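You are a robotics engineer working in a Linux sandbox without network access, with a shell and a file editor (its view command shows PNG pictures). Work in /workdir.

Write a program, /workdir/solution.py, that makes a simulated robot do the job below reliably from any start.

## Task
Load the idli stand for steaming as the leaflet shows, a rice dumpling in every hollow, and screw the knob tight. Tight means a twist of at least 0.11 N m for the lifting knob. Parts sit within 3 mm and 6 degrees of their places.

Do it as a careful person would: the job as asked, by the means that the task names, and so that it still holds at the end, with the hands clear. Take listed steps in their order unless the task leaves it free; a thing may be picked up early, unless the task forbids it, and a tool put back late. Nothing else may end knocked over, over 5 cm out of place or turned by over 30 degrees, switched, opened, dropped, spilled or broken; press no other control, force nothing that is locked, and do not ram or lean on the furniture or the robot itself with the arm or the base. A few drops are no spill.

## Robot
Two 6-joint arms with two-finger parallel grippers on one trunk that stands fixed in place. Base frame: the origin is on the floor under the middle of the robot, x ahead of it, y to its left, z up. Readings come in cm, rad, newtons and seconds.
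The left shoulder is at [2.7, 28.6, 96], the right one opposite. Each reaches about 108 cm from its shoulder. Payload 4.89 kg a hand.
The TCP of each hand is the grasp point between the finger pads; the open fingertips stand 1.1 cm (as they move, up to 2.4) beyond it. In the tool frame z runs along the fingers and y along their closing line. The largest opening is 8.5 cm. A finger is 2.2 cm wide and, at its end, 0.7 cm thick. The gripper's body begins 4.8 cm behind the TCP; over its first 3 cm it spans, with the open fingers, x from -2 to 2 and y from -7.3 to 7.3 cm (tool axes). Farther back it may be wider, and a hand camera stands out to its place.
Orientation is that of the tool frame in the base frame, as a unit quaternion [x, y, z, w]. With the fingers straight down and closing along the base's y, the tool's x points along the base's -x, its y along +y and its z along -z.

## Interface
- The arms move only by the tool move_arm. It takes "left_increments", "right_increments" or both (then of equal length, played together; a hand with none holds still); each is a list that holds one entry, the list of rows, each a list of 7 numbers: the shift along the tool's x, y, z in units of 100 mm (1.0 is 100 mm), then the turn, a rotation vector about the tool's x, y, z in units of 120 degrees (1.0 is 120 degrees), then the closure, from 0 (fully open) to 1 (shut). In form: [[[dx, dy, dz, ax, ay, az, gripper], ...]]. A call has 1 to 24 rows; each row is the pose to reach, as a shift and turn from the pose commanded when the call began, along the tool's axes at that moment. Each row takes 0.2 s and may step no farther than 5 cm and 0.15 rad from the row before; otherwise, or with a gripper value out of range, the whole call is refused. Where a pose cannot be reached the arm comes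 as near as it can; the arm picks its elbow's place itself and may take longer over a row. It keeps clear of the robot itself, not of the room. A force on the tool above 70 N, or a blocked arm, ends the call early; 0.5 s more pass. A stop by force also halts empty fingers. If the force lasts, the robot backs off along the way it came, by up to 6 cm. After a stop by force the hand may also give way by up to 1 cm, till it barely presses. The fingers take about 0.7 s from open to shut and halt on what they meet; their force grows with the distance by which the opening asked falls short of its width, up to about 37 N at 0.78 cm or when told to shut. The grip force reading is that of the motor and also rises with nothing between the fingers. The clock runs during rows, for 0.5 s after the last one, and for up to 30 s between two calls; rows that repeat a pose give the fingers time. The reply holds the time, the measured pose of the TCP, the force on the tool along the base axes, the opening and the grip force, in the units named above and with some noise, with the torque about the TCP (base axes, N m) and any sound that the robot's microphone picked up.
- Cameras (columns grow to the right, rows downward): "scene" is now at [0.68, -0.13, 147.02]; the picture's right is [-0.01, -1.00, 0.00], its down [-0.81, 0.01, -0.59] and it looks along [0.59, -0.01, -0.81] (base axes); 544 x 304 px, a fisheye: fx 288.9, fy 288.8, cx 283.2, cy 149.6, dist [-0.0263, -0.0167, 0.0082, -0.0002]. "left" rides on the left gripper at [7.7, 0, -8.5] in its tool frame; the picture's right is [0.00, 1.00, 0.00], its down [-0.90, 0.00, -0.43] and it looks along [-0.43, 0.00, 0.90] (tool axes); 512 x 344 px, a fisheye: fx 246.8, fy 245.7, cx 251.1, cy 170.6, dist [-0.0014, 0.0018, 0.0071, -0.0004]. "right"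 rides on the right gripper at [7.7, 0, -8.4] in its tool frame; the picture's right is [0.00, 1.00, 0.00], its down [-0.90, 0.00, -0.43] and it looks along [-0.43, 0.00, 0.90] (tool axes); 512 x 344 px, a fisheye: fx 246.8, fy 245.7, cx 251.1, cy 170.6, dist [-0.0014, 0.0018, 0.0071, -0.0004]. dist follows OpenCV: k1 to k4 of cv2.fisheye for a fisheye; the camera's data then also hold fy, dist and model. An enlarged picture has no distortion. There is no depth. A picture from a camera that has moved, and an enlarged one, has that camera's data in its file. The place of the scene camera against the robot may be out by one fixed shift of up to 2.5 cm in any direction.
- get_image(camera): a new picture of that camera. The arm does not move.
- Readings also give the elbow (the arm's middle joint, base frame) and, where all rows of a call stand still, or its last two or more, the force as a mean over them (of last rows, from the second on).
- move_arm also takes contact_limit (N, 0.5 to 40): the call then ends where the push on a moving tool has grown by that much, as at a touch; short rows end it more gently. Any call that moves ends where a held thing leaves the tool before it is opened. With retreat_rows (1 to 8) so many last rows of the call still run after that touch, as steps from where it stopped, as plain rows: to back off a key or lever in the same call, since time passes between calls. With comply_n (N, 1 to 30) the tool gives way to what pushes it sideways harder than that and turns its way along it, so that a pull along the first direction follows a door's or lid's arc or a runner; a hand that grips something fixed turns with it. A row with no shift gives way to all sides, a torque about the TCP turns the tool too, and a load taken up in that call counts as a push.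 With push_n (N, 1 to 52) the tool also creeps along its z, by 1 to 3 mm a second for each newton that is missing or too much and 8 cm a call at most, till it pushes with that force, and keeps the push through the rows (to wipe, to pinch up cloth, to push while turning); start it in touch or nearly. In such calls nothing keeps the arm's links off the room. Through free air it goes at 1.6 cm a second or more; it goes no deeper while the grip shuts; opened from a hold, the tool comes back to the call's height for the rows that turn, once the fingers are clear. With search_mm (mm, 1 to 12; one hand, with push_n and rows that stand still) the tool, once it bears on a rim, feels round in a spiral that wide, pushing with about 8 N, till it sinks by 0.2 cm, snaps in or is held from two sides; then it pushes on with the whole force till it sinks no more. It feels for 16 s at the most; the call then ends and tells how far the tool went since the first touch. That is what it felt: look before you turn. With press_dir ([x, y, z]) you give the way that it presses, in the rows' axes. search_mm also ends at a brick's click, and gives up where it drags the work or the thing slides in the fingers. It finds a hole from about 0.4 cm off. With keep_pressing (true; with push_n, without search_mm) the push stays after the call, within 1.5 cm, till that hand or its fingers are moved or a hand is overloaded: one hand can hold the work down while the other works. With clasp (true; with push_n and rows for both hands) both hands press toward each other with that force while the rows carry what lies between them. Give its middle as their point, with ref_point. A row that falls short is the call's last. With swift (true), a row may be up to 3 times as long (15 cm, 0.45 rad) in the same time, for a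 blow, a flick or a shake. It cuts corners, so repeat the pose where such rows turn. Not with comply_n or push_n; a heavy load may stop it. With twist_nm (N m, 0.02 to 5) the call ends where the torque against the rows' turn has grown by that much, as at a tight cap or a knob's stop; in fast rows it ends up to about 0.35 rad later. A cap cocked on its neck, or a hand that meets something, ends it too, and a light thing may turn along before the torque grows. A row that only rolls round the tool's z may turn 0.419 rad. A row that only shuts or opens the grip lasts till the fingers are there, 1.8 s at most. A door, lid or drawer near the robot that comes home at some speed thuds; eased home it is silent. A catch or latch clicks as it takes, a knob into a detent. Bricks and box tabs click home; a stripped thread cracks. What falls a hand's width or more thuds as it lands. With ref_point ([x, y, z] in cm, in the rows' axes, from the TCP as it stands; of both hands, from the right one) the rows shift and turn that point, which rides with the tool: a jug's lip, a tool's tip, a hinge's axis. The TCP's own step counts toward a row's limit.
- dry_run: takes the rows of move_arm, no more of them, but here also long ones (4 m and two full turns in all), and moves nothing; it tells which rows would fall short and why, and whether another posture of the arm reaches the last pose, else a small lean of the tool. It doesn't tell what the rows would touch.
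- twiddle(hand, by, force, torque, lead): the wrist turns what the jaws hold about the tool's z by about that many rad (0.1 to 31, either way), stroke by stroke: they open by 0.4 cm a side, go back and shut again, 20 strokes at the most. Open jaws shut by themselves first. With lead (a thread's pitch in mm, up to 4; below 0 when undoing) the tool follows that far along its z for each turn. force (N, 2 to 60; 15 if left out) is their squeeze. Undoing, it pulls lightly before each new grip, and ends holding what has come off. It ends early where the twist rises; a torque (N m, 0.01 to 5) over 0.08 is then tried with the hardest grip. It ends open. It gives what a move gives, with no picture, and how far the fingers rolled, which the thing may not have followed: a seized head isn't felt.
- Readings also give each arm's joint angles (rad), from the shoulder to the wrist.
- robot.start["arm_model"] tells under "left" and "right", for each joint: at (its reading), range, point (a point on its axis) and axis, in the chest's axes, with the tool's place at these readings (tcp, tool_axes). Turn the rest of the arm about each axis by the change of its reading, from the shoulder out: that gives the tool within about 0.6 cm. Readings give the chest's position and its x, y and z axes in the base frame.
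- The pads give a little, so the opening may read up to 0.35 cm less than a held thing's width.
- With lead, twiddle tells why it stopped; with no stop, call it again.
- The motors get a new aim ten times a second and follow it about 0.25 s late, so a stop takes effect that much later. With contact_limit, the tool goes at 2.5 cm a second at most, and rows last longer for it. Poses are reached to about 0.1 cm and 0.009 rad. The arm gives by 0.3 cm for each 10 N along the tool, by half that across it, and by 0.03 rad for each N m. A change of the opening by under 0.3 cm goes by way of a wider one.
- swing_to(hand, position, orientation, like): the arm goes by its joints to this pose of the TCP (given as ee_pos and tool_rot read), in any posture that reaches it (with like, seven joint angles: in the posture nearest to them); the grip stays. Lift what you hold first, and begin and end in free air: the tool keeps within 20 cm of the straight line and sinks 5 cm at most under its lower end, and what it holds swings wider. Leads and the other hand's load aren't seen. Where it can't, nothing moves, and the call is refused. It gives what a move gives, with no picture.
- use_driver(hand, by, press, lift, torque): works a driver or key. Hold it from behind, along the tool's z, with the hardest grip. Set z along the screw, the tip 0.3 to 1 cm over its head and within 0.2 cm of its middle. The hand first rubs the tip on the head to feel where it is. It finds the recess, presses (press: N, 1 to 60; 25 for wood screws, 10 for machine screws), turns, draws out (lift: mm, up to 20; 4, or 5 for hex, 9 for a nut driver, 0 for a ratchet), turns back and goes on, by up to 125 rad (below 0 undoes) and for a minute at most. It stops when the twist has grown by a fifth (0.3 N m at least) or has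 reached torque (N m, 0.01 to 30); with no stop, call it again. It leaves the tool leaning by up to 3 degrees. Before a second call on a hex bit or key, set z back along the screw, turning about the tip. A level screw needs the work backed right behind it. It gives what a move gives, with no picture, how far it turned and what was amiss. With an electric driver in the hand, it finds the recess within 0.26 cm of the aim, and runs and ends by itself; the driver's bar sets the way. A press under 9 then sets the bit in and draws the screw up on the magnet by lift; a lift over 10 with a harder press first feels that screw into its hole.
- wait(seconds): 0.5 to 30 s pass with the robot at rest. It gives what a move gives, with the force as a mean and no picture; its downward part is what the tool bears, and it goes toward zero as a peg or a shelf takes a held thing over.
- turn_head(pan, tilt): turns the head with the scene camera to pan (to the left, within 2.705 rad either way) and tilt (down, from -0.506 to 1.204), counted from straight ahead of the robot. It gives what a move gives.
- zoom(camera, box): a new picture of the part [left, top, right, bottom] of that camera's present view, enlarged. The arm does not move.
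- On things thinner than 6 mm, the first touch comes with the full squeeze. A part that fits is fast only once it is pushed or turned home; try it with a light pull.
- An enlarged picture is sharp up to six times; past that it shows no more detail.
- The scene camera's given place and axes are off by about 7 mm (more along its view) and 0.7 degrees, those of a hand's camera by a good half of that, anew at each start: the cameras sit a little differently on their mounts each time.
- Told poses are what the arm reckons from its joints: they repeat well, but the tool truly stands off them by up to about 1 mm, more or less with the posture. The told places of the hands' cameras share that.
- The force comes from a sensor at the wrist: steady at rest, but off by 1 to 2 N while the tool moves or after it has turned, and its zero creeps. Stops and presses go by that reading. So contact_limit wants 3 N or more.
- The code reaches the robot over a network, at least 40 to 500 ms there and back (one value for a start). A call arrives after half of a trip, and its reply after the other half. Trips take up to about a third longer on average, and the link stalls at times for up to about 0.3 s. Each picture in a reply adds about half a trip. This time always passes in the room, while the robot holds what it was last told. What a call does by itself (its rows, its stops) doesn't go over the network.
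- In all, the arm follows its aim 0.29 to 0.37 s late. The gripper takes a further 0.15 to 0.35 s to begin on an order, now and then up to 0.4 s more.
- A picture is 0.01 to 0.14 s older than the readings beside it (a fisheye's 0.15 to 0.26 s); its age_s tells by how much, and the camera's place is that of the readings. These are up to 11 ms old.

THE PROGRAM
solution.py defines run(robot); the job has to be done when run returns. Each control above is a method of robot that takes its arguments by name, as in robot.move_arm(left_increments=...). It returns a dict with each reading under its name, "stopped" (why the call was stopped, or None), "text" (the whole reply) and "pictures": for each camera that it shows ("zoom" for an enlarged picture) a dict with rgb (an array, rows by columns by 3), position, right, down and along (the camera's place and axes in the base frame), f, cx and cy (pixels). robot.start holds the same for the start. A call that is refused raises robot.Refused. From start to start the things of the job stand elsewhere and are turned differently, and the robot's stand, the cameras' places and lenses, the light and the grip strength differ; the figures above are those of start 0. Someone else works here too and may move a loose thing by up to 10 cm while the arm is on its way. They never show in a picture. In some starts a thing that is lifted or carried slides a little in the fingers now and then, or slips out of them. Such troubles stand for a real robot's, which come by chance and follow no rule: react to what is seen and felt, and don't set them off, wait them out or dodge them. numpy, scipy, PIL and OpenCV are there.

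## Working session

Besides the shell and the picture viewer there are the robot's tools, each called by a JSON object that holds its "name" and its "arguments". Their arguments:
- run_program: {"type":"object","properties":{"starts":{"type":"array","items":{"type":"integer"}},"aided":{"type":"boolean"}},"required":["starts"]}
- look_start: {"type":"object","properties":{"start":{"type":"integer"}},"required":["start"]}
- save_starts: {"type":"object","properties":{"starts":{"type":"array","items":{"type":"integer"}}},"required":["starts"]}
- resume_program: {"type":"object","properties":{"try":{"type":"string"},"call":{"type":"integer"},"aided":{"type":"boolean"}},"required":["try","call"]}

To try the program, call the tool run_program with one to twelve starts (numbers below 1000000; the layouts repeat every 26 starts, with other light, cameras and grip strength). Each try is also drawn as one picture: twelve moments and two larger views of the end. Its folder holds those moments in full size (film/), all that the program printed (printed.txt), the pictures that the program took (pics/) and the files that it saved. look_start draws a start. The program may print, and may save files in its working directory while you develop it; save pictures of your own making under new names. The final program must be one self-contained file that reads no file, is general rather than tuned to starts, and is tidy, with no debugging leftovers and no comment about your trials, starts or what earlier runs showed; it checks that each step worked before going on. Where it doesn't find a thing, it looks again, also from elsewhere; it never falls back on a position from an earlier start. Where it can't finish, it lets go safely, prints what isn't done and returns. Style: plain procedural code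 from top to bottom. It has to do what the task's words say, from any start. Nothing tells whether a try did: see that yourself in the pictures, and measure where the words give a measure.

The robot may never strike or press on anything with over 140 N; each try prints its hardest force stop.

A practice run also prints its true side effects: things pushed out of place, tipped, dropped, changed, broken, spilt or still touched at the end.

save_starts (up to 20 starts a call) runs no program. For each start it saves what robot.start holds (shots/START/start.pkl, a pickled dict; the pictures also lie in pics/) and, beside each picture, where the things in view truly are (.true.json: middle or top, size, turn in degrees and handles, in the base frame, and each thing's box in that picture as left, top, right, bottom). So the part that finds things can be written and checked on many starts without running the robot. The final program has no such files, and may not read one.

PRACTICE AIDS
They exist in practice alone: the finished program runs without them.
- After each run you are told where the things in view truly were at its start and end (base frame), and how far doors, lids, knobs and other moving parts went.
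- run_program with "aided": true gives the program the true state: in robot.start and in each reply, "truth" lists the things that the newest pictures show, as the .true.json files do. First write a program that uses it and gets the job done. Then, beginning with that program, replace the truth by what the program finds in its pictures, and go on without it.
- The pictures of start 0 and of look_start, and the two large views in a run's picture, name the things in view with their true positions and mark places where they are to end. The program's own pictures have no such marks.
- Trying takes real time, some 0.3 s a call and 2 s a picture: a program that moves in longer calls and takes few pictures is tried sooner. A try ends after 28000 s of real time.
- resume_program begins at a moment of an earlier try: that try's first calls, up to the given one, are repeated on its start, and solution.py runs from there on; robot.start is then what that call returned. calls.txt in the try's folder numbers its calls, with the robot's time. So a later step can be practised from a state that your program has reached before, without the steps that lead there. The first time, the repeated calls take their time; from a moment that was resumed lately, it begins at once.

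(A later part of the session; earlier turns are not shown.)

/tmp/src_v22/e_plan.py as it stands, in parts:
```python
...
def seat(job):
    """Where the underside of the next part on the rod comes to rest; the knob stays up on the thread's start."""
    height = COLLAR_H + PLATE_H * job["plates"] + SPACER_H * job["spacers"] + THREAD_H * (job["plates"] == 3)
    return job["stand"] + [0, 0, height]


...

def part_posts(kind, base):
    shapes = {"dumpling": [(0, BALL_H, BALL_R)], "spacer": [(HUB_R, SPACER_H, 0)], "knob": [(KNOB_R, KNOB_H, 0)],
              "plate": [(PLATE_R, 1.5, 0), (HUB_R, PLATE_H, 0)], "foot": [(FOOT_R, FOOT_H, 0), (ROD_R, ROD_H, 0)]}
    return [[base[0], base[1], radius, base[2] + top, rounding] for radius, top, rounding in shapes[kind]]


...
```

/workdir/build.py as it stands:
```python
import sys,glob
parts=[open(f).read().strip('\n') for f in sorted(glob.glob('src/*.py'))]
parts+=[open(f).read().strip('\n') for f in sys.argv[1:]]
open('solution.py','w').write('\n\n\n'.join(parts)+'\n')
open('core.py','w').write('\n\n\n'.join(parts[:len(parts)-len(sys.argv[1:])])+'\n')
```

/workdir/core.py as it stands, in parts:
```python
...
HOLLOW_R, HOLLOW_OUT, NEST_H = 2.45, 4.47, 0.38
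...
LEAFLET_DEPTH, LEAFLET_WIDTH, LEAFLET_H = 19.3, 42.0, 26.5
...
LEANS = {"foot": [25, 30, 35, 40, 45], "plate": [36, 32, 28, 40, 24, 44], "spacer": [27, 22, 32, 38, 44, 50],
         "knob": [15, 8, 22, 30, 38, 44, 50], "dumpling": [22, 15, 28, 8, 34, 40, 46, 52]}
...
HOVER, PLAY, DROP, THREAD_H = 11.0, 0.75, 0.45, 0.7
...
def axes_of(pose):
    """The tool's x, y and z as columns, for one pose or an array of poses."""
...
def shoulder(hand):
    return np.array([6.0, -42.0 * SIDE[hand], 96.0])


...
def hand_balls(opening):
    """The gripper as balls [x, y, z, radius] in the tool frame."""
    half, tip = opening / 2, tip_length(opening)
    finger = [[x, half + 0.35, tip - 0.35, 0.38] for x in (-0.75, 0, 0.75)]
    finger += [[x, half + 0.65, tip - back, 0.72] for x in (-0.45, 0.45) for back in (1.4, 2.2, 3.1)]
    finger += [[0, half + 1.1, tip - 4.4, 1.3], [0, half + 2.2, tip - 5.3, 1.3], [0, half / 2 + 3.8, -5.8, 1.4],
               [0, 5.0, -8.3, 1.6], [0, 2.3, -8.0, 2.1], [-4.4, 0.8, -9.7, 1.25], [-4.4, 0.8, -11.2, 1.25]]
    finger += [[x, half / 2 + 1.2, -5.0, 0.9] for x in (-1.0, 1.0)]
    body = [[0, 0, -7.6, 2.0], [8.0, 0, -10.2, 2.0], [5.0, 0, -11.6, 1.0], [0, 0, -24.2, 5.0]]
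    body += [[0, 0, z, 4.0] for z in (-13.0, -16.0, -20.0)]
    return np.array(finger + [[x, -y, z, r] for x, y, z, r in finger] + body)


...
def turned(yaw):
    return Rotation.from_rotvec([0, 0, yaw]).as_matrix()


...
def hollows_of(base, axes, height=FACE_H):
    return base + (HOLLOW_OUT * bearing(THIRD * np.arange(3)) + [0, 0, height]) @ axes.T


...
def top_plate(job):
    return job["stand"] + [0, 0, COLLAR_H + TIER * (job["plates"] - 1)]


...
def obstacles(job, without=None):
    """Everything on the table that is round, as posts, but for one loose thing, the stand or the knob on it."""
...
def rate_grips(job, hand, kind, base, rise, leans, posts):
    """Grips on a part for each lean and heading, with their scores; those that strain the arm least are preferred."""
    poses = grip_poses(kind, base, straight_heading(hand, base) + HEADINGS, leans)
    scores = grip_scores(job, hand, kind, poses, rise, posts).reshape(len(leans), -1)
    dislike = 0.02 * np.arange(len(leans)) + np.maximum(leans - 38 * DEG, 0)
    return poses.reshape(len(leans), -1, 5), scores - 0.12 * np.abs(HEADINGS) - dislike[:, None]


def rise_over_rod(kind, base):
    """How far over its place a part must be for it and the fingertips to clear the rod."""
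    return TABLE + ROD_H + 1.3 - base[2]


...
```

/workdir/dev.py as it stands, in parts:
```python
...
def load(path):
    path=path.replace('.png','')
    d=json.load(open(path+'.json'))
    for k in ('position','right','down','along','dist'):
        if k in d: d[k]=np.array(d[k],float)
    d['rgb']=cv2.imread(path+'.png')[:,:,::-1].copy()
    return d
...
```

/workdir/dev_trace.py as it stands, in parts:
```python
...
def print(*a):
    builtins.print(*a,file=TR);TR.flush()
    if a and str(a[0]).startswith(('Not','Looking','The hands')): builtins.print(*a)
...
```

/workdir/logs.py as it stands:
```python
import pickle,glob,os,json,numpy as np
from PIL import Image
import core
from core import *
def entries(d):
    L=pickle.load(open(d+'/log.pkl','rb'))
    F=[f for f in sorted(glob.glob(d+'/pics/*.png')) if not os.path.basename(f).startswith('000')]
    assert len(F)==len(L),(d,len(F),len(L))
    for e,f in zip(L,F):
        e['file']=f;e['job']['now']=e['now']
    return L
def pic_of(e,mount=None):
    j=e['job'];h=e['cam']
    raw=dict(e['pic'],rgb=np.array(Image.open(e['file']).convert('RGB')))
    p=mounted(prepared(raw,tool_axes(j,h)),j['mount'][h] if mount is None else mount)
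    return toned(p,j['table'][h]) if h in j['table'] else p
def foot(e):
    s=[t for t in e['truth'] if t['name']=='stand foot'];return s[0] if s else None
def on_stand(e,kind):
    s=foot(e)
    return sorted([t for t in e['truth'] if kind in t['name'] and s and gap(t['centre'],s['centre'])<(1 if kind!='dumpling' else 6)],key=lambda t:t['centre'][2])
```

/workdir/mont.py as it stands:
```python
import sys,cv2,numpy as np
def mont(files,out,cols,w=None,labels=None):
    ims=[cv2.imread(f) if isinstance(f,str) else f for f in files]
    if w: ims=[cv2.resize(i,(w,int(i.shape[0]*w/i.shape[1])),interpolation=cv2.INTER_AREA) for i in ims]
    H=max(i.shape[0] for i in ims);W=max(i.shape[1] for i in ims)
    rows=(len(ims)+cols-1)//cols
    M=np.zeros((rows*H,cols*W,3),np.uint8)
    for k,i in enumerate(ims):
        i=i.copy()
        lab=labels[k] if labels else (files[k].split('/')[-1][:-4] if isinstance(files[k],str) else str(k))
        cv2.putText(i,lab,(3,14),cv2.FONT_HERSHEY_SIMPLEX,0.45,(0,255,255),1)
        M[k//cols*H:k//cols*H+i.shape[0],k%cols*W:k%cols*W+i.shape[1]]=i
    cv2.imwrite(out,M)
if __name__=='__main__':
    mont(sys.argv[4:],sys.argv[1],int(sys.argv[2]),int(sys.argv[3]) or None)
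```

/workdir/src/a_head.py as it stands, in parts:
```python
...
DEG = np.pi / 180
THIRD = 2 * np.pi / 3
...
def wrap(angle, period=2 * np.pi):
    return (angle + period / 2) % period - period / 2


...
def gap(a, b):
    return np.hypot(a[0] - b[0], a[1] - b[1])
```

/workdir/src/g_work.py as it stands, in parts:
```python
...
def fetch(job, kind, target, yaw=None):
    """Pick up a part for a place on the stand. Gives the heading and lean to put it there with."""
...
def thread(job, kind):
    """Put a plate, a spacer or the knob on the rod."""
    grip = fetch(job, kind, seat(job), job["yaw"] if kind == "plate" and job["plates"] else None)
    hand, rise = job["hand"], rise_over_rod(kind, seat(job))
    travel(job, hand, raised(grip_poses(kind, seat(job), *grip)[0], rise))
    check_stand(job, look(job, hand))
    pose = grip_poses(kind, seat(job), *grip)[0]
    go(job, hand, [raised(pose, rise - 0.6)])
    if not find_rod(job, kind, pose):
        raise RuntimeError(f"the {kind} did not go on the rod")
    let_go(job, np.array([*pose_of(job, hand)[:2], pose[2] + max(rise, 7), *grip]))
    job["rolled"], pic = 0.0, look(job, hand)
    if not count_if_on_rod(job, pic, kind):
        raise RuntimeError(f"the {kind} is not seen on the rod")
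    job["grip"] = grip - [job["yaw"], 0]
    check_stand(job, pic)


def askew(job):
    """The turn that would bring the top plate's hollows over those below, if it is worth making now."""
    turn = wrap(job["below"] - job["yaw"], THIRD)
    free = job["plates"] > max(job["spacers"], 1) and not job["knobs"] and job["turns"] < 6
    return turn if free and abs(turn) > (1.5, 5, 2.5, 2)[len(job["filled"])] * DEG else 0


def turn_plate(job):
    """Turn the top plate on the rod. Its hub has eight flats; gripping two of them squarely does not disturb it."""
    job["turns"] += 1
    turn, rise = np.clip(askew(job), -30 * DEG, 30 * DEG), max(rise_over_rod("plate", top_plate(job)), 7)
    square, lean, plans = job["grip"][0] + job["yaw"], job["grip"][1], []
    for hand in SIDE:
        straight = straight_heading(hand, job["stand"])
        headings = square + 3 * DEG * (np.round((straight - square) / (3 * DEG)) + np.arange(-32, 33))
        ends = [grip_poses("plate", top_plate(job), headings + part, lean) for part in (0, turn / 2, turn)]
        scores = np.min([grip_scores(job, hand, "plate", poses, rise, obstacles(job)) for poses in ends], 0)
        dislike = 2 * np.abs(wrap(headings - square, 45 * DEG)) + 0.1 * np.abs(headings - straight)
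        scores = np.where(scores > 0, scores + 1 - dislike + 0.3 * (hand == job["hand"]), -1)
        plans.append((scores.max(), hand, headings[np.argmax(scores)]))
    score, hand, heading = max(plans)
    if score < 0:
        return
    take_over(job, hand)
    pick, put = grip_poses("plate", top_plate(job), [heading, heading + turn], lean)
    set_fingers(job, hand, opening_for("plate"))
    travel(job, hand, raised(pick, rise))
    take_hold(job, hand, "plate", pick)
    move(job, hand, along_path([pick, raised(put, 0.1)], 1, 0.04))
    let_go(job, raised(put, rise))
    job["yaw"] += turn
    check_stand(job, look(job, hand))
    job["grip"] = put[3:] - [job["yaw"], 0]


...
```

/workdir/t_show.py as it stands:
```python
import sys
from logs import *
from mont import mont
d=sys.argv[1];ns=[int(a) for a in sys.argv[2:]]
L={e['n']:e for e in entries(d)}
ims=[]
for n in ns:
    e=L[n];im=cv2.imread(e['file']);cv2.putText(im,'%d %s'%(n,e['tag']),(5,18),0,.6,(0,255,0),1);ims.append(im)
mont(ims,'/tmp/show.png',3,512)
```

```bash
cd /workdir
cp -r src /tmp/src_v22; grep -n -m1 -B9 -A3 "did not get down" runs/023_start22/trace.txt | cut -c1-190; grep -E " lower " runs/023_start22/trace.txt | tail -14 | cut -c1-100; grep -n -E "shift_stand|take_hold .* foot" runs/023_start22/trace.txt
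```

```text
95- 301.5 #148 check_stand q0.50  -> [85.55  7.14 80.41] (yaw 66.0 tilt 1.3)
96- 301.5 #148 choose dumpling [87.49 11.19 81.13] None -> [93.1 -26.7 76.98 h1 l22] [87.1 10.8 84.11 h49 l22] right [ 93.6 -26.7  74. ]
97-      true: [85.6  7. ] | pl r0.1 z81.7 y66 t0
98- 312.6 #152 measure q0.90 [ 93.74 -26.81  74.  ] -> True
99- 319.1 #155 take_hold right dumpling [93.2 -26.8 76.98 h1 l22] -> None
100-      held dumpling: ahead 0.07 side -0.08 up -0.00 tilt 1 yaw 49 w 3.53
101- 324.4 #158 check_stand q0.41  -> [85.44  7.1  80.32] (yaw 66.2 tilt 2.6)
102- 330.5 #160 send right -> stopped in row 10 (right hand): contact
103- 330.5 #160 lower [86.9 10.8 84.39 h49 l22] 4 -> 0.70
104:Looking again, as the dumpling did not get down to its hollow.
105- 341.3 #164 find_round plate [85.66  7.11 80.3 ] 11 -> [85.71  7.15 80.3 ] (yaw 66.4 tilt 0.0) 0.46
106- 341.3 #164 hollow_scores [85.7   7.11 80.31] (yaw 65.9 tilt 0.0) 0 -> [0.48 0.41 0.49]
107- 344.6 #166 find_round plate [85.7   7.11 80.3 ] 11 -> [85.76  7.13 80.3 ] (yaw 66.2 tilt 0.0) 0.51
 418.2 #200 lower [86.9 10.8 84.42 h49 l22] 4 -> 0.74
 444.6 #209 lower [93.4 -26.7 76.82 h1 l35] 4 -> 0.14
 506.0 #240 lower [86.9 10.8 84.35 h49 l22] 4 -> 0.83
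 532.5 #249 lower [93.8 -26.6 76.83 h1 l35] 4 -> 0.17
 593.6 #280 lower [86.9 10.8 84.36 h49 l22] 4 -> 0.70
 620.1 #289 lower [94.2 -26.5 76.83 h1 l35] 4 -> 0.13
 682.0 #320 lower [86.9 10.8 84.43 h49 l22] 4 -> 0.94
 708.5 #329 lower [94.6 -26.3 76.82 h2 l35] 4 -> 0.10
 769.5 #360 lower [86.9 10.8 84.35 h49 l22] 4 -> 0.89
 796.0 #369 lower [95.0 -26.1 76.83 h2 l35] 4 -> 0.16
 857.1 #400 lower [86.9 10.8 84.35 h49 l22] 4 -> 0.80
 883.7 #409 lower [95.5 -26.1 76.83 h2 l35] 4 -> 0.11
 944.7 #440 lower [86.9 10.8 84.35 h49 l22] 4 -> 0.85
 945.9 #441 lower [87.0 10.8 76.00 h49 l22] 4 -> 9.12
8:  71.1 #39 take_hold right foot [87.4 6.0 87.23 h22 l25] -> None
19:  83.6 #47 shift_stand [85.5  7.  74. ] -> None
```

```bash
cd /workdir && grep -n -B4 "slipped" runs/023_start2[35]/trace.txt runs/023_start55/trace.txt | grep -E "take_hold|send|Looking" | cut -c1-130; awk '/spacer slipped/{f=1} f' runs/023_start55/trace.txt | grep -v -E "true:|find_round|hollow_scores" | head -24 | cut -c1-170; grep -n held runs/023_start2[35]/trace.txt runs/023_start55/trace.txt | grep ahead | awk '{print $3,$5,$7,$9,$11}' | tr '\n' ';'
```

```text
runs/023_start23/trace.txt-142- 473.8 #214 take_hold left plate [72.8 22.4 78.06 h-42 l36] -> None
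runs/023_start23/trace.txt-143- 478.6 #216 send left -> stopped in row 12 (left hand): the held thing left the tool; the commanded
runs/023_start23/trace.txt:144:Looking again, as the plate slipped out of the fingers.
runs/023_start25/trace.txt-145- 450.1 #223 take_hold left plate [69.6 30.5 78.06 h-11 l36] -> None
runs/023_start25/trace.txt:146:Looking again, as the plate slipped out of the fingers.
runs/023_start55/trace.txt-70- 242.2 #120 take_hold left plate [88.6 2.9 78.06 h-21 l36] -> None
runs/023_start55/trace.txt:71:Looking again, as the plate slipped out of the fingers.
runs/023_start55/trace.txt-137- 413.2 #208 take_hold right spacer [78.1 -60.5 76.84 h-25 l27] -> None
runs/023_start55/trace.txt-138- 417.3 #210 send right -> stopped in row 10 (right hand): the held thing left the tool; the command
runs/023_start55/trace.txt:139:Looking again, as the spacer slipped out of the fingers.
Looking again, as the spacer slipped out of the fingers.
 423.4 #214 count_if_on_rod q0.11 spacer -> False
 426.6 #216 count_if_on_rod q0.25 spacer -> False
 454.1 #233 take_stock  -> None
 454.1 #233 choose spacer [ 78.24 -16.44  83.1 ] None -> [69.4 -46.7 77.24 h-16 l27] [78.0 -16.5 85.94 h9 l27] right [ 69.6 -46.8  74.4]
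 464.4 #237 measure q0.16 [ 68.6  -46.63  74.4 ] -> True
 464.4 #237 choose spacer [ 78.24 -16.44  83.1 ] None -> [68.4 -46.6 77.24 h-17 l27] [78.0 -16.5 85.94 h9 l27] right [ 68.6  -46.63  74.4 ]
 467.9 #240 measure q0.13 [ 68.5  -46.36  74.4 ] -> True
 474.7 #243 take_hold right spacer [68.3 -46.3 77.24 h-17 l27] -> None
      held spacer: ahead 1.34 side -0.02 up 0.00 tilt 90 yaw 1 w 1.90
 479.6 #246 check_stand q0.53  -> [ 78.39 -16.36  80.28] (yaw 51.4 tilt 1.9)
 485.1 #248 lower [78.1 -16.4 85.94 h9 l27] -> -0.18
 489.0 #251 count_if_on_rod q0.53 spacer -> False
Looking again, as the spacer is not seen on the rod.
 492.5 #254 count_if_on_rod q0.53 spacer -> False
 495.7 #256 count_if_on_rod q0.30 spacer -> False
 523.2 #273 take_stock  -> None
Looking again, as no spacer was found where a hand can take it.
 531.7 #276 count_if_on_rod q0.59 spacer -> False
 534.9 #278 count_if_on_rod q0.35 spacer -> False
 562.3 #295 take_stock  -> None
Looking again, as no spacer was found where a hand can take it.
 571.1 #298 count_if_on_rod q0.63 spacer -> False
 574.3 #300 count_if_on_rod q0.31 spacer -> False
plate: 0.17 -0.04 -0.10 1;dumpling: 0.00 -0.01 -0.09 2;dumpling: -0.02 -0.07 -0.18 4;dumpling: -0.12 0.01 -0.00 1;spacer: -0.27 0.01 0.00 0;plate: 0.07 -0.06 -0.09 0;dumpling: -0.08 -0.08 -0.10 1;dumpling: -0.05 -0.01 -0.03 1;dumpling: -0.01 0.01 -0.10 2;spacer: -0.26 -0.04 -0.03 1;plate: 0.05 -0.04 -0.01 0;dumpling: -0.06 0.04 -0.07 1;dumpling: -0.05 0.00 -0.00 1;dumpling: -0.13 0.02 -0.05 0;knob: -0.04 -0.00 -0.11 0;plate: 0.11 -0.01 0.01 0;dumpling: 0.06 -0.08 -0.05 1;dumpling: 0.07 0.00 -0.04 1;dumpling: 0.09 -0.00 0.08 1;spacer: 0.08 -0.06 -0.02 0;plate: 0.27 -0.03 0.01 0;dumpling: -0.03 0.00 -0.04 2;dumpling: 0.08 -0.02 -0.03 1;dumpling: 0.13 -0.06 -0.02 0;spacer: 0.15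 -0.03 -0.06 0;plate: 0.18 -0.03 0.03 0;dumpling: 0.17 -0.04 -0.02 0;dumpling: 0.13 0.01 -0.10 0;dumpling: 0.04 0.02 -0.08 0;knob: 0.19 -0.09 -0.01 1;plate: 0.11 -0.02 0.03 1;dumpling: -0.13 -0.05 -0.02 1;dumpling: -0.09 0.01 -0.09 0;dumpling: -0.02 0.03 -0.10 1;spacer: 0.08 0.02 -0.09 0;plate: 0.05 -0.01 -0.05 0;dumpling: -0.08 0.02 -0.10 1;dumpling: -0.08 -0.00 -0.00 1;dumpling: -0.01 -0.04 -0.03 0;spacer: 1.34 -0.02 0.00 90;
```

```bash
cd /workdir && cat > t_rodtip.py <<'E'
import sys,re,glob
from logs import *
out=[]
for d in sorted(glob.glob('runs/01[9]_*')+glob.glob('runs/02[23]_*')):
    st=None
    for l in open(d+'/trace.txt'):
        m=re.search(r'true: \[\s*(\S+)\s+(\S+?)\s*\]',l)
        if m: st=np.array([float(m[1]),float(m[2]),89.1])
        m=re.search(r' lower \[(\S+) (\S+) (\S+) h(\S+) l(\S+)\] 4 -> (\S+)',l)
        if m and st is not None:
            p=np.array([float(x) for x in m.groups()[:5]])*[1,1,1,DEG,DEG];s=float(m[6]);p[2]+=s
            if gap(p,st)<6 and p[2]>78: out.append((*((st-p[:3])@axes_of(p)),s,p[3]/DEG,p[4]/DEG,d[5:]))
for o in sorted(out,key=lambda o:o[0]):
    if o[2]<-2.5 and abs(o[0])<2.9 and abs(o[1])<4: print('x%.2f y%.2f z%.2f s%.2f h%d l%d %s'%o,end=' | ')
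E
python3 t_rodtip.py; python3 t_show.py runs/023_start22 158
```

```text
x1.94 y-1.51 z-5.14 s0.70 h49 l22 023_start22 | x1.95 y-1.51 z-5.11 s0.70 h49 l22 023_start22 | x1.97 y-1.51 z-5.06 s0.80 h49 l22 023_start22 | x1.97 y-1.51 z-5.05 s0.74 h49 l22 023_start22 | x1.98 y-1.51 z-5.03 s0.83 h49 l22 023_start22 | x1.99 y-1.51 z-5.01 s0.85 h49 l22 023_start22 | x2.00 y-1.51 z-4.97 s0.89 h49 l22 023_start22 | x2.02 y-1.44 z-5.11 s9.12 h49 l22 023_start22 | x2.05 y-1.51 z-4.85 s0.94 h49 l22 023_start22 | x2.17 y-1.04 z-5.90 s-0.41 h42 l14 023_start54 | x2.22 y-1.23 z-5.94 s-0.37 h37 l14 023_start24 | x2.31 y-1.20 z-5.87 s-0.40 h45 l14 022_start15 | x2.33 y-0.90 z-5.82 s-0.38 h40 l14 022_start18 | x2.39 y-1.33 z-6.00 s-0.42 h40 l14 022_start20 | x2.39 y1.00 z-5.81 s-0.40 h6 l14 022_start14 | x2.40 y-1.03 z-5.99 s-0.44 h22 l14 019_start6 | x2.40 y-1.34 z-6.07 s-0.50 h45 l14 023_start25 | x2.42 y-1.19 z-5.99 s-0.47 h35 l14 022_start19 | x2.42 y-1.26 z-5.97 s-0.41 h36 l14 023_start55 | x2.45 y-0.97 z-5.99 s-0.40 h29 l14 023_start52 | x2.46 y-1.43 z-5.98 s-0.39 h26 l14 019_start0 | x2.46 y1.11 z-5.80 s-0.38 h-26 l14 022_start17 | x2.49 y1.10 z-5.79 s-0.40 h0 l14 022_start12 | x2.49 y-1.05 z-5.81 s-0.45 h42 l14 019_start1 | x2.49 y-1.13 z-6.06 s-0.44 h42 l14 019_start4 | x2.49 y0.57 z-6.01 s-0.36 h11 l14 023_start21 | x2.64 y1.09 z-5.75 s-0.33 h-25 l14 023_start23 | 
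```

```bash
cd /workdir && python3 - <<'E'
p='src/b_arm.py';s=open(p).read()
s=s.replace('''    finger += [[x, half / 2 + 1.2, -5.0, 0.9] for x in (-1.0, 1.0)]
''','''    finger += [[x, half / 2 + 1.2, -5.0, 0.9] for x in (-1.0, 1.0)]
    finger += [[x, half / 2 + y, z, 0.55] for x in (-1.45, 1.45) for y, z in ((1.3, -4.9), (0.9, -5.7), (0.7, -6.4))]
''')
open(p,'w').write(s)
E
python3 build.py; cat > t_yawplan.py <<'E'
from core import *
import time
job=dict(wall=-70,leaflet=[108.5,-5,0,LEAFLET_DEPTH/2,21],tray=None,things=[],knobs=0,filled=set())
for st in [(85.6,7.0),(87,-10),(88,-22),(75,-10),(68.5,-8.5),(72,-30),(78,8)]:
    job['stand']=np.array([*st,74.]);way=np.arctan2(*(job['stand']-shoulder('right'))[1::-1]);print(st,end=' ')
    for rel in range(0,120,15):
        job['yaw']=way+rel*DEG;worst=9
        for tier in (1,2,3):
            job.update(plates=tier,spacers=tier-1,filled=set())
            nests=hollows_of(top_plate(job),turned(job['yaw']),NEST_H+DROP)
            for k in sorted(range(3),key=lambda k:-gap(nests[k],shoulder('right'))):
                sc=rate_grips(job,'right','dumpling',nests[k],rise_over_rod('dumpling',nests[k]),np.array(LEANS['dumpling'])*DEG,obstacles(job))[1].max()
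                worst=min(worst,sc);job['filled'].add(k)
        print('%d:%.2f'%(rel,worst),end=' ')
    print()
E
time python3 t_yawplan.py
```

```text
(85.6, 7.0) 0:-0.66 15:0.48 30:0.89 45:1.22 60:1.46 75:1.20 90:0.88 105:0.48 
(87, -10) 0:0.69 15:0.95 30:1.35 45:1.54 60:1.55 75:1.49 90:1.29 105:0.91 
(88, -22) 0:0.89 15:1.13 30:1.49 45:1.56 60:1.55 75:1.51 90:1.46 105:1.01 
(75, -10) 0:1.41 15:1.50 30:1.53 45:1.57 60:1.55 75:1.52 90:1.49 105:1.26 
(68.5, -8.5) 0:1.44 15:1.51 30:1.53 45:1.57 60:1.55 75:1.53 90:1.49 105:1.23 
(72, -30) 0:1.45 15:1.51 30:1.54 45:1.57 60:1.55 75:1.52 90:1.49 105:1.21 
(78, 8) 0:0.63 15:0.94 30:1.30 45:1.53 60:1.55 75:1.47 90:1.23 105:0.90 
real	0m24.316s
user	0m20.306s
sys	0m3.524s
```

```bash
cd /workdir
python3 - <<'E'
p='src/g_work.py';s=open(p).read()
s=s.replace('''    grip = fetch(job, kind, seat(job), job["yaw"] if kind == "plate" and job["plates"] else None)''','''    yaw = job["yaw"] if job["plates"] else handy_yaw(job)
    grip = fetch(job, kind, seat(job), yaw if kind == "plate" else None)''')
a=s.index('def askew');b=s.index('def turn_plate')
s=s[:a]+'''def askew(job):
    """The turn that would bring the top plate's hollows over those below, if it is worth making now."""
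    if job["plates"] == job["spacers"] or job["knobs"] or job["turns"] >= 6:
        return 0
    if job["plates"] == 1:
        turn, bearable = wrap(handy_yaw(job) - job["yaw"], THIRD), (20, 35, 60, 60)
    else:
        turn, bearable = wrap(job["below"] - job["yaw"], THIRD), (1.5, 5, 2.5, 2)
    return turn if abs(turn) > bearable[len(job["filled"])] * DEG else 0


'''+s[b:]
open(p,'w').write(s)
p='src/e_plan.py';s=open(p).read()
s=s.replace('''def part_posts(''','''def handy_yaw(job):
    """The turn of a plate that points one hollow at the right arm, so that none lies behind the rod."""
    way = shoulder("right") - job["stand"]
    return np.arctan2(way[1], way[0])


def part_posts(''')
open(p,'w').write(s)
E
python3 build.py; python3 - <<'E'
from logs import *
import re
for d in ['runs/017_start11','runs/019_start0','runs/023_start23','runs/023_start25','runs/023_start55']:
    T=open(d+'/trace.txt').read().split('\n');C={int(l.split()[0]):l for l in open(d+'/calls.txt') if l[0].isdigit()}
    L=pickle.load(open(d+'/log.pkl','rb'))
    for i,l in enumerate(T):
        if 'slipped' in l or (d.endswith('11') and 'left the tool' in l):
            h=[x for x in T[:i] if 'take_hold' in x or ' grasp' in x][-1:]
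            if not h: continue
            n=int(re.search(r'#(\d+)',h[0])[1]);kind='plate' if 'plate' in h[0] else 'spacer'
            print(d,h[0][:75],[C[k].split()[1] for k in range(n,n+5)])
            pos=lambda Ls:{tuple(t['centre']):t['tilt'] for e in Ls for t in e['truth'] if kind in t['name']}
            A=pos([e for e in L if e['n']<n][-3:]);B=pos([e for e in L if e['n']>n][:10]);print('   landed',{k:v for k,v in B.items() if k not in A and k[2]<76.5},'stand',L[-1]['job']['stand'][:2].round())
print([t for e in L for t in e['truth'] if t['tilt']>80][0])
E
```

```text
runs/017_start11   66.2 #41 take_hold left plate [70.1 9.3 78.06 h-16 l36] -> True ['66.2', '67.8', '67.9', '70.1', '71.9']
   landed {(71.1, 5.5, 75.4): 0} stand [ 78. -19.]
runs/019_start0  250.9 #119 take_hold left plate [94.8 1.2 78.06 h-17 l36] -> None ['250.9', '252.5', '255.2', '257.2', '258.7']
   landed {(92.8, 1.8, 75.4): 0} stand [ 78. -12.]
runs/023_start23  473.8 #214 take_hold left plate [72.8 22.4 78.06 h-42 l36] -> None ['473.8', '475.5', '478.6', '480.6', '482.0']
   landed {(80.5, 5.9, 75.4): 0} stand [ 89. -14.]
runs/023_start25  450.1 #223 take_hold left plate [69.6 30.5 78.06 h-11 l36] -> None ['450.1', '451.6', '453.3', '455.2', '458.9']
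   landed {(69.8, 30.6, 75.4): 0} stand [83. -2.]
runs/023_start55  242.2 #120 take_hold left plate [88.6 2.9 78.06 h-21 l36] -> None ['242.2', '243.7', '245.5', '247.4', '252.0']
   landed {(89.1, 2.5, 75.4): 0} stand [ 78. -16.]
runs/023_start55  413.2 #208 take_hold right spacer [78.1 -60.5 76.84 h-25 l27] -> None ['413.2', '414.8', '417.3', '419.2', '420.6']
   landed {(69.6, -46.9, 75.4): 90} stand [ 78. -16.]
{'name': 'brass spacer', 'centre': [69.6, -46.9, 75.4], 'size': [2.1, 2.1, 1.9], 'yaw': -24.0, 'tilt': 90, 'foot_top_z': [74.0, 76.7]}
```

```bash
cd /workdir && wc -l src/*.py && cat src/a_head.py src/b_arm.py
```

```text
   97 src/a_head.py
  155 src/b_arm.py
  145 src/c_see.py
  143 src/d_find.py
  145 src/e_plan.py
  202 src/f_look.py
  347 src/g_work.py
 1234 total
"""Load the idli stand in the leaflet's order and screw its knob tight.

Lengths are in cm and angles in rad. A pose is [x, y, z, heading, lean]: the TCP, the
direction in which the fingers point, and how far they lean from straight down. The
closing line of the fingers is always level.
"""
import itertools

import cv2
import numpy as np
from scipy.spatial.transform import Rotation

DEG = np.pi / 180
THIRD = 2 * np.pi / 3

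# The table and the parts; heights count from a part's own underside.
TABLE = 74.0
FOOT_R, FOOT_H, COLLAR_H, ROD_R, ROD_H, PITCH_MM = 6.04, 0.85, 1.6, 0.4, 15.1, 1.25
PLATE_R, PLATE_H, FACE_H, HUB_R, BORE_R = 7.75, 2.8, 1.32, 1.05, 0.44
HOLLOW_R, HOLLOW_OUT, NEST_H = 2.45, 4.47, 0.38
SPACER_H = 1.9
KNOB_R, KNOB_H = 1.7, 3.5
BALL_R, BALL_H = 1.76, 1.68
TRAY_SIDE, TRAY_H, TRAY_FLOOR = 20.0, 1.4, 0.4
LEAFLET_DEPTH, LEAFLET_WIDTH, LEAFLET_H = 19.3, 42.0, 26.5
TIER = PLATE_H + SPACER_H

# The round edges of the parts: x, y, radius, height of the near and of the far half, number of points.
CIRCLES = {"foot": [(0, 0, FOOT_R, FOOT_H, FOOT_H, 48)],
           "plate": [(0, 0, PLATE_R, 1.2, 1.5, 48), (0, 0, BORE_R, PLATE_H, 2.55, 12)]
           + [(HOLLOW_OUT * np.cos(a), HOLLOW_OUT * np.sin(a), HOLLOW_R, FACE_H, FACE_H, 24)
              for a in THIRD * np.arange(3)],
           "spacer": [(0, 0, HUB_R, 1.93, 1.97, 32), (0, 0, BORE_R, 1.8, 1.7, 16)],
           "knob": [(0, 0, 1.64, 1.95, 3.25, 40)]}
CIRCLES["rim"] = CIRCLES["plate"][:1]
SLIDE = np.eye(6)[:2]
SLIDE_AND_TURN = np.diag([1, 1, 0, 0, 0, 0.2])[[0, 1, 5]]
ROCK = np.diag([0.3, 0.3, 0.1, 0.05, 0.05, 0.2])

# Views for calibrating a hand's camera: heading and lean of the hand, slant of the line of sight, camera height.
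CALIBRATION_VIEWS = [(-70, 20, 35, 26), (0, 35, 48, 23), (70, 20, 35, 26), (0, 10, 33, 36)]

# The search: its area and grid, and the radius and height of the round patch that each small part makes.
AREA_X, AREA_Y, CELL = (57.0, 134.0), (-90.0, 56.0), 0.4
SURVEY_BOXES = {"left": [[190, 10, 380, 200], [50, 65, 240, 255]],
                "right": [[62, 12, 252, 202], [185, 25, 375, 215], [300, 45, 490, 235]]}
SURVEY_SPOTS = {"right": [(74, -22), (100, -20), (100, -50), (74, -50)],
                "left": [(74, 4), (100, 6), (100, 30), (74, 30)]}
FINGERS_ROW = 200
FILLED = 1.03
COUNT = {"plate": 3, "dumpling": 9, "spacer": 2, "knob": 1}
BLOB = {"dumpling": (1.75, 1.7), "spacer": (1.15, 1.1), "knob": (1.65, 2.3)}

# How each part is held: a point of the tool, the height on the part's axis where it goes, and the part's width there.
GRIP = {"foot": (np.array([0, 0, 0.8]), 12.5, 0.8), "plate": (np.array([0.95, 0, 2.37]), 1.58, 2.0),
        "spacer": (np.array([0.95, 0, 2.37]), 0.3, 2.05), "knob": (np.array([0, 0, 1.2]), 2.6, 3.35),
        "dumpling": (np.array([0, 0, 1.4]), BALL_H, 3.5)}
LEANS = {"foot": [25, 30, 35, 40, 45], "plate": [36, 32, 28, 40, 24, 44], "spacer": [27, 22, 32, 38, 44, 50],
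         "knob": [15, 8, 22, 30, 38, 44, 50], "dumpling": [22, 15, 28, 8, 34, 40, 46, 52]}
HEADINGS = np.arange(-100, 101, 4) * DEG
HOVER, PLAY, DROP, THREAD_H = 11.0, 0.75, 0.45, 0.7

# Where the knob is dabbed down round the rod's tip (ahead, aside), and its twist in N m, with margins over 0.11.
DABS = sorted(((0.2 * column + 0.1 * (row % 2), 0.18 * row) for column in range(-4, 5) for row in range(-2, 3)),
              key=lambda dab: np.hypot(dab[0], 1.8 * dab[1]))[:30]
TWIST_AIM, TWIST_LEAST = 0.16, 0.13
PATIENCE = 8

# The arms.
SIDE = {"left": -1, "right": 1}
OTHER = {"left": "right", "right": "left"}
UPPER_ARM, FOREARM, WRIST_OFFSET, WRIST_LINK, TOOL_LENGTH = 42.5, 39.2, 13.4, 10.0, 24.2
FULL_OPENING = 8.5
CAMERA = np.array([7.7, 0, -8.5])
UPRIGHT_REACH = 87.0
REST = {"left": np.array([46.0, 30.0, 114.0, -25 * DEG, 35 * DEG]),
        "right": np.array([47.0, -38.0, 114.0, 10 * DEG, 35 * DEG])}


def wrap(angle, period=2 * np.pi):
    return (angle + period / 2) % period - period / 2


def unit(vectors):
    return vectors / np.linalg.norm(vectors, axis=-1, keepdims=True)


def bearing(angle):
    return np.stack([np.cos(angle), np.sin(angle), np.zeros_like(angle)], -1)


def raised(pose, height):
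    return pose + np.array([0, 0, height, 0, 0])


def gap(a, b):
    return np.hypot(a[0] - b[0], a[1] - b[1])
# ---------------------------------------------------------------- the arm's geometry

def axes_of(pose):
    """The tool's x, y and z as columns, for one pose or an array of poses."""
    ch, sh = np.cos(pose[..., 3]), np.sin(pose[..., 3])
    cl, sl = np.cos(pose[..., 4]), np.sin(pose[..., 4])
    return np.stack([np.stack([-ch * cl, -sh * cl, -sl], -1),
                     np.stack([-sh, ch, 0 * ch], -1),
                     np.stack([ch * sl, sh * sl, -cl], -1)], -1)


def poses_at(point, in_tool, headings, leans):
    """All poses with these headings and leans that put a point of the tool on a point of the room."""
    poses = np.array([[0, 0, 0, h, l] for l in np.atleast_1d(leans) for h in np.atleast_1d(headings)], float)
    poses[:, :3] = point - axes_of(poses) @ in_tool
    return poses


def shoulder(hand):
    return np.array([6.0, -42.0 * SIDE[hand], 96.0])


def straight_heading(hand, point):
    """The heading at which the fingers point along the arm."""
    way = point[:2] - shoulder(hand)[:2]
    return np.arctan2(way[1], way[0]) - SIDE[hand] * np.arcsin(WRIST_OFFSET / np.hypot(*way))


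def posture(hand, poses):
    """The stretch that the arm has to spare (below 0: out of reach) and its two wrist housings."""
    axes = axes_of(poses)
    along = axes[..., 2]
    wrist = poses[:, :3] - TOOL_LENGTH * along - shoulder(hand)
    span = np.maximum(np.hypot(wrist[:, 0], wrist[:, 1]), WRIST_OFFSET + 1)
    plane = np.arctan2(wrist[:, 1], wrist[:, 0]) - SIDE[hand] * np.arcsin(WRIST_OFFSET / span)
    normal = bearing(plane + np.pi / 2)
    link = unit(np.cross(along, normal))
    inner = wrist - WRIST_LINK * link
    outer = inner - SIDE[hand] * WRIST_OFFSET * normal
    spare = UPPER_ARM + FOREARM - 0.4 - np.linalg.norm(outer, axis=1)
    roll = np.arccos(np.clip(-np.sum(link * axes[..., 0], 1), -1, 1))
    awkward = (roll > 2.75) | (np.abs(np.sum(along * normal, 1)) > 0.8) | (span < 24)
    return np.where(awkward, -9.0, spare), inner + shoulder(hand), outer + shoulder(hand)


def tip_length(opening):
    """How far the fingertips stand beyond the TCP."""
    return 2.4 - 1.3 * ((opening - 1) / 7.5) ** 2


def hand_balls(opening):
    """The gripper as balls [x, y, z, radius] in the tool frame."""
    half, tip = opening / 2, tip_length(opening)
    finger = [[x, half + 0.35, tip - 0.35, 0.38] for x in (-0.75, 0, 0.75)]
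    finger += [[x, half + 0.65, tip - back, 0.72] for x in (-0.45, 0.45) for back in (1.4, 2.2, 3.1)]
    finger += [[0, half + 1.1, tip - 4.4, 1.3], [0, half + 2.2, tip - 5.3, 1.3], [0, half / 2 + 3.8, -5.8, 1.4],
               [0, 5.0, -8.3, 1.6], [0, 2.3, -8.0, 2.1], [-4.4, 0.8, -9.7, 1.25], [-4.4, 0.8, -11.2, 1.25]]
    finger += [[x, half / 2 + 1.2, -5.0, 0.9] for x in (-1.0, 1.0)]
    finger += [[x, half / 2 + y, z, 0.55] for x in (-1.45, 1.45) for y, z in ((1.3, -4.9), (0.9, -5.7), (0.7, -6.4))]
    body = [[0, 0, -7.6, 2.0], [8.0, 0, -10.2, 2.0], [5.0, 0, -11.6, 1.0], [0, 0, -24.2, 5.0]]
    body += [[0, 0, z, 4.0] for z in (-13.0, -16.0, -20.0)]
    return np.array(finger + [[x, -y, z, r] for x, y, z, r in finger] + body)


def in_box_axes(x, y, box):
    """Distances from the two middle lines of a rectangle [x, y, turn, half depth, half width]."""
    x, y, c, s = x - box[0], y - box[1], np.cos(box[2]), np.sin(box[2])
    return np.abs(c * x + s * y), np.abs(c * y - s * x)


def outside_box(x, y, box):
    ahead, aside = in_box_axes(x, y, box)
    return np.maximum(ahead - box[3], aside - box[4])


def distances(job, points, posts):
    """From each point to the wall, the tray's rim, the leaflet or a post [x, y, radius, top, rounding]."""
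    x, y, z = np.moveaxis(points - [0, 0, TABLE], -1, 0)
    least = y - job["wall"]
    for post_x, post_y, radius, top, rounding in posts:
        out, over = np.hypot(x - post_x, y - post_y) - radius, z + TABLE - top
        outside = np.hypot(np.maximum(out, 0), np.maximum(over, 0))
        least = np.minimum(least, outside + np.minimum(np.maximum(out, over), 0) - rounding)
    if job["tray"] is not None:
        least = np.minimum(least, np.hypot(outside_box(x, y, job["tray"]) + 0.3, np.maximum(z - TRAY_H + 0.4, 0)) - 0.4)
    if job["leaflet"] is not None:
        ahead, aside = in_box_axes(x, y, job["leaflet"])
        slope = unit(np.array([LEAFLET_DEPTH / 2, LEAFLET_H]))
        off_face = ahead * slope[1] - (LEAFLET_H - z) * slope[0]
        past_ridge = np.maximum((z - LEAFLET_H) * slope[1] - ahead * slope[0], 0)
        past_side = np.maximum(aside - LEAFLET_WIDTH / 2, 0)
        least = np.minimum(least, np.sqrt(off_face ** 2 + past_ridge ** 2 + past_side ** 2) - 0.3)
    return least


def clearance(job, hand, poses, balls, posts):
    """The least gap that the hand's balls and the wrist keep, for each pose."""
    _, inner, outer = posture(hand, poses)
    points = poses[:, None, :3] + np.einsum("nij,kj->nki", axes_of(poses), balls[:, :3])
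    points = np.concatenate([points, inner[:, None], outer[:, None], (inner + outer)[:, None] / 2], 1)
    radii = np.concatenate([balls[:, 3], [6.0, 7.0, 5.0]])
    behind = np.concatenate([balls[:, 2] < -7, [True] * 3])
    least = np.minimum(distances(job, points, posts), np.where(behind, points[..., 2] - TABLE, 99))
    return np.min(least - radii - 0.3 * behind, 1)


def along_path(poses, step, turn=0.12):
    """Poses at even steps along straight legs through the given poses, without the first."""
    legs = []
    for a, b in zip(poses[:-1], poses[1:]):
        count = int(np.ceil(max(np.linalg.norm(b[:3] - a[:3]) / step, np.hypot(*(b[3:] - a[3:])) / turn, 1)))
        legs.append(a + (b - a) * np.linspace(0, 1, count + 1)[1:, None])
    return np.concatenate(legs)


# ---------------------------------------------------------------- moving

def tool_axes(job, hand):
    return Rotation.from_quat(job["now"][hand + "_tool_rot"]).as_matrix()


def pose_of(job, hand):
    axes = tool_axes(job, hand)
    heading = straight_heading(hand, np.array(job["now"][hand + "_ee_pos"]))
    heading += wrap(np.arctan2(-axes[0, 1], axes[1, 1]) - heading)
    lean = np.arctan2(axes[:, 2] @ bearing(heading), -axes[2, 2])
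    return np.array([*job["now"][hand + "_ee_pos"], heading, lean])


def send(job, hand, rows, **options):
    rows = [[float(v) for v in row] + [float(job["closure"][hand])] for row in rows]
    job["now"] = job["robot"].move_arm(**{hand + "_increments": [rows]}, **options)
    return job["now"]["stopped"]


def move(job, hand, poses, step=3.5, **options):
    """Go through the poses on straight legs and come to rest. Gives the reason if the arm was stopped."""
    path = list(along_path([pose_of(job, hand), *poses], step))
    path += [path[-1]] * 2
    place, axes = np.array(job["now"][hand + "_ee_pos"]), tool_axes(job, hand)
    for first in range(0, len(path), 24):
        part = path[first:first + 24]
        rows = [[*(axes.T @ (pose[:3] - place) / 10),
                 *(Rotation.from_matrix(axes.T @ axes_of(pose)).as_rotvec() / THIRD)] for pose in part]
        stopped = send(job, hand, rows, **options)
        if stopped:
            return stopped
        place, axes = part[-1][:3], axes_of(part[-1])
    return None


def set_fingers(job, hand, opening):
    job["closure"][hand] = np.clip(1 - opening / FULL_OPENING, 0, 1)
    send(job, hand, [[0] * 6] * 3)
    return job["now"][hand + "_grip_width"]
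```

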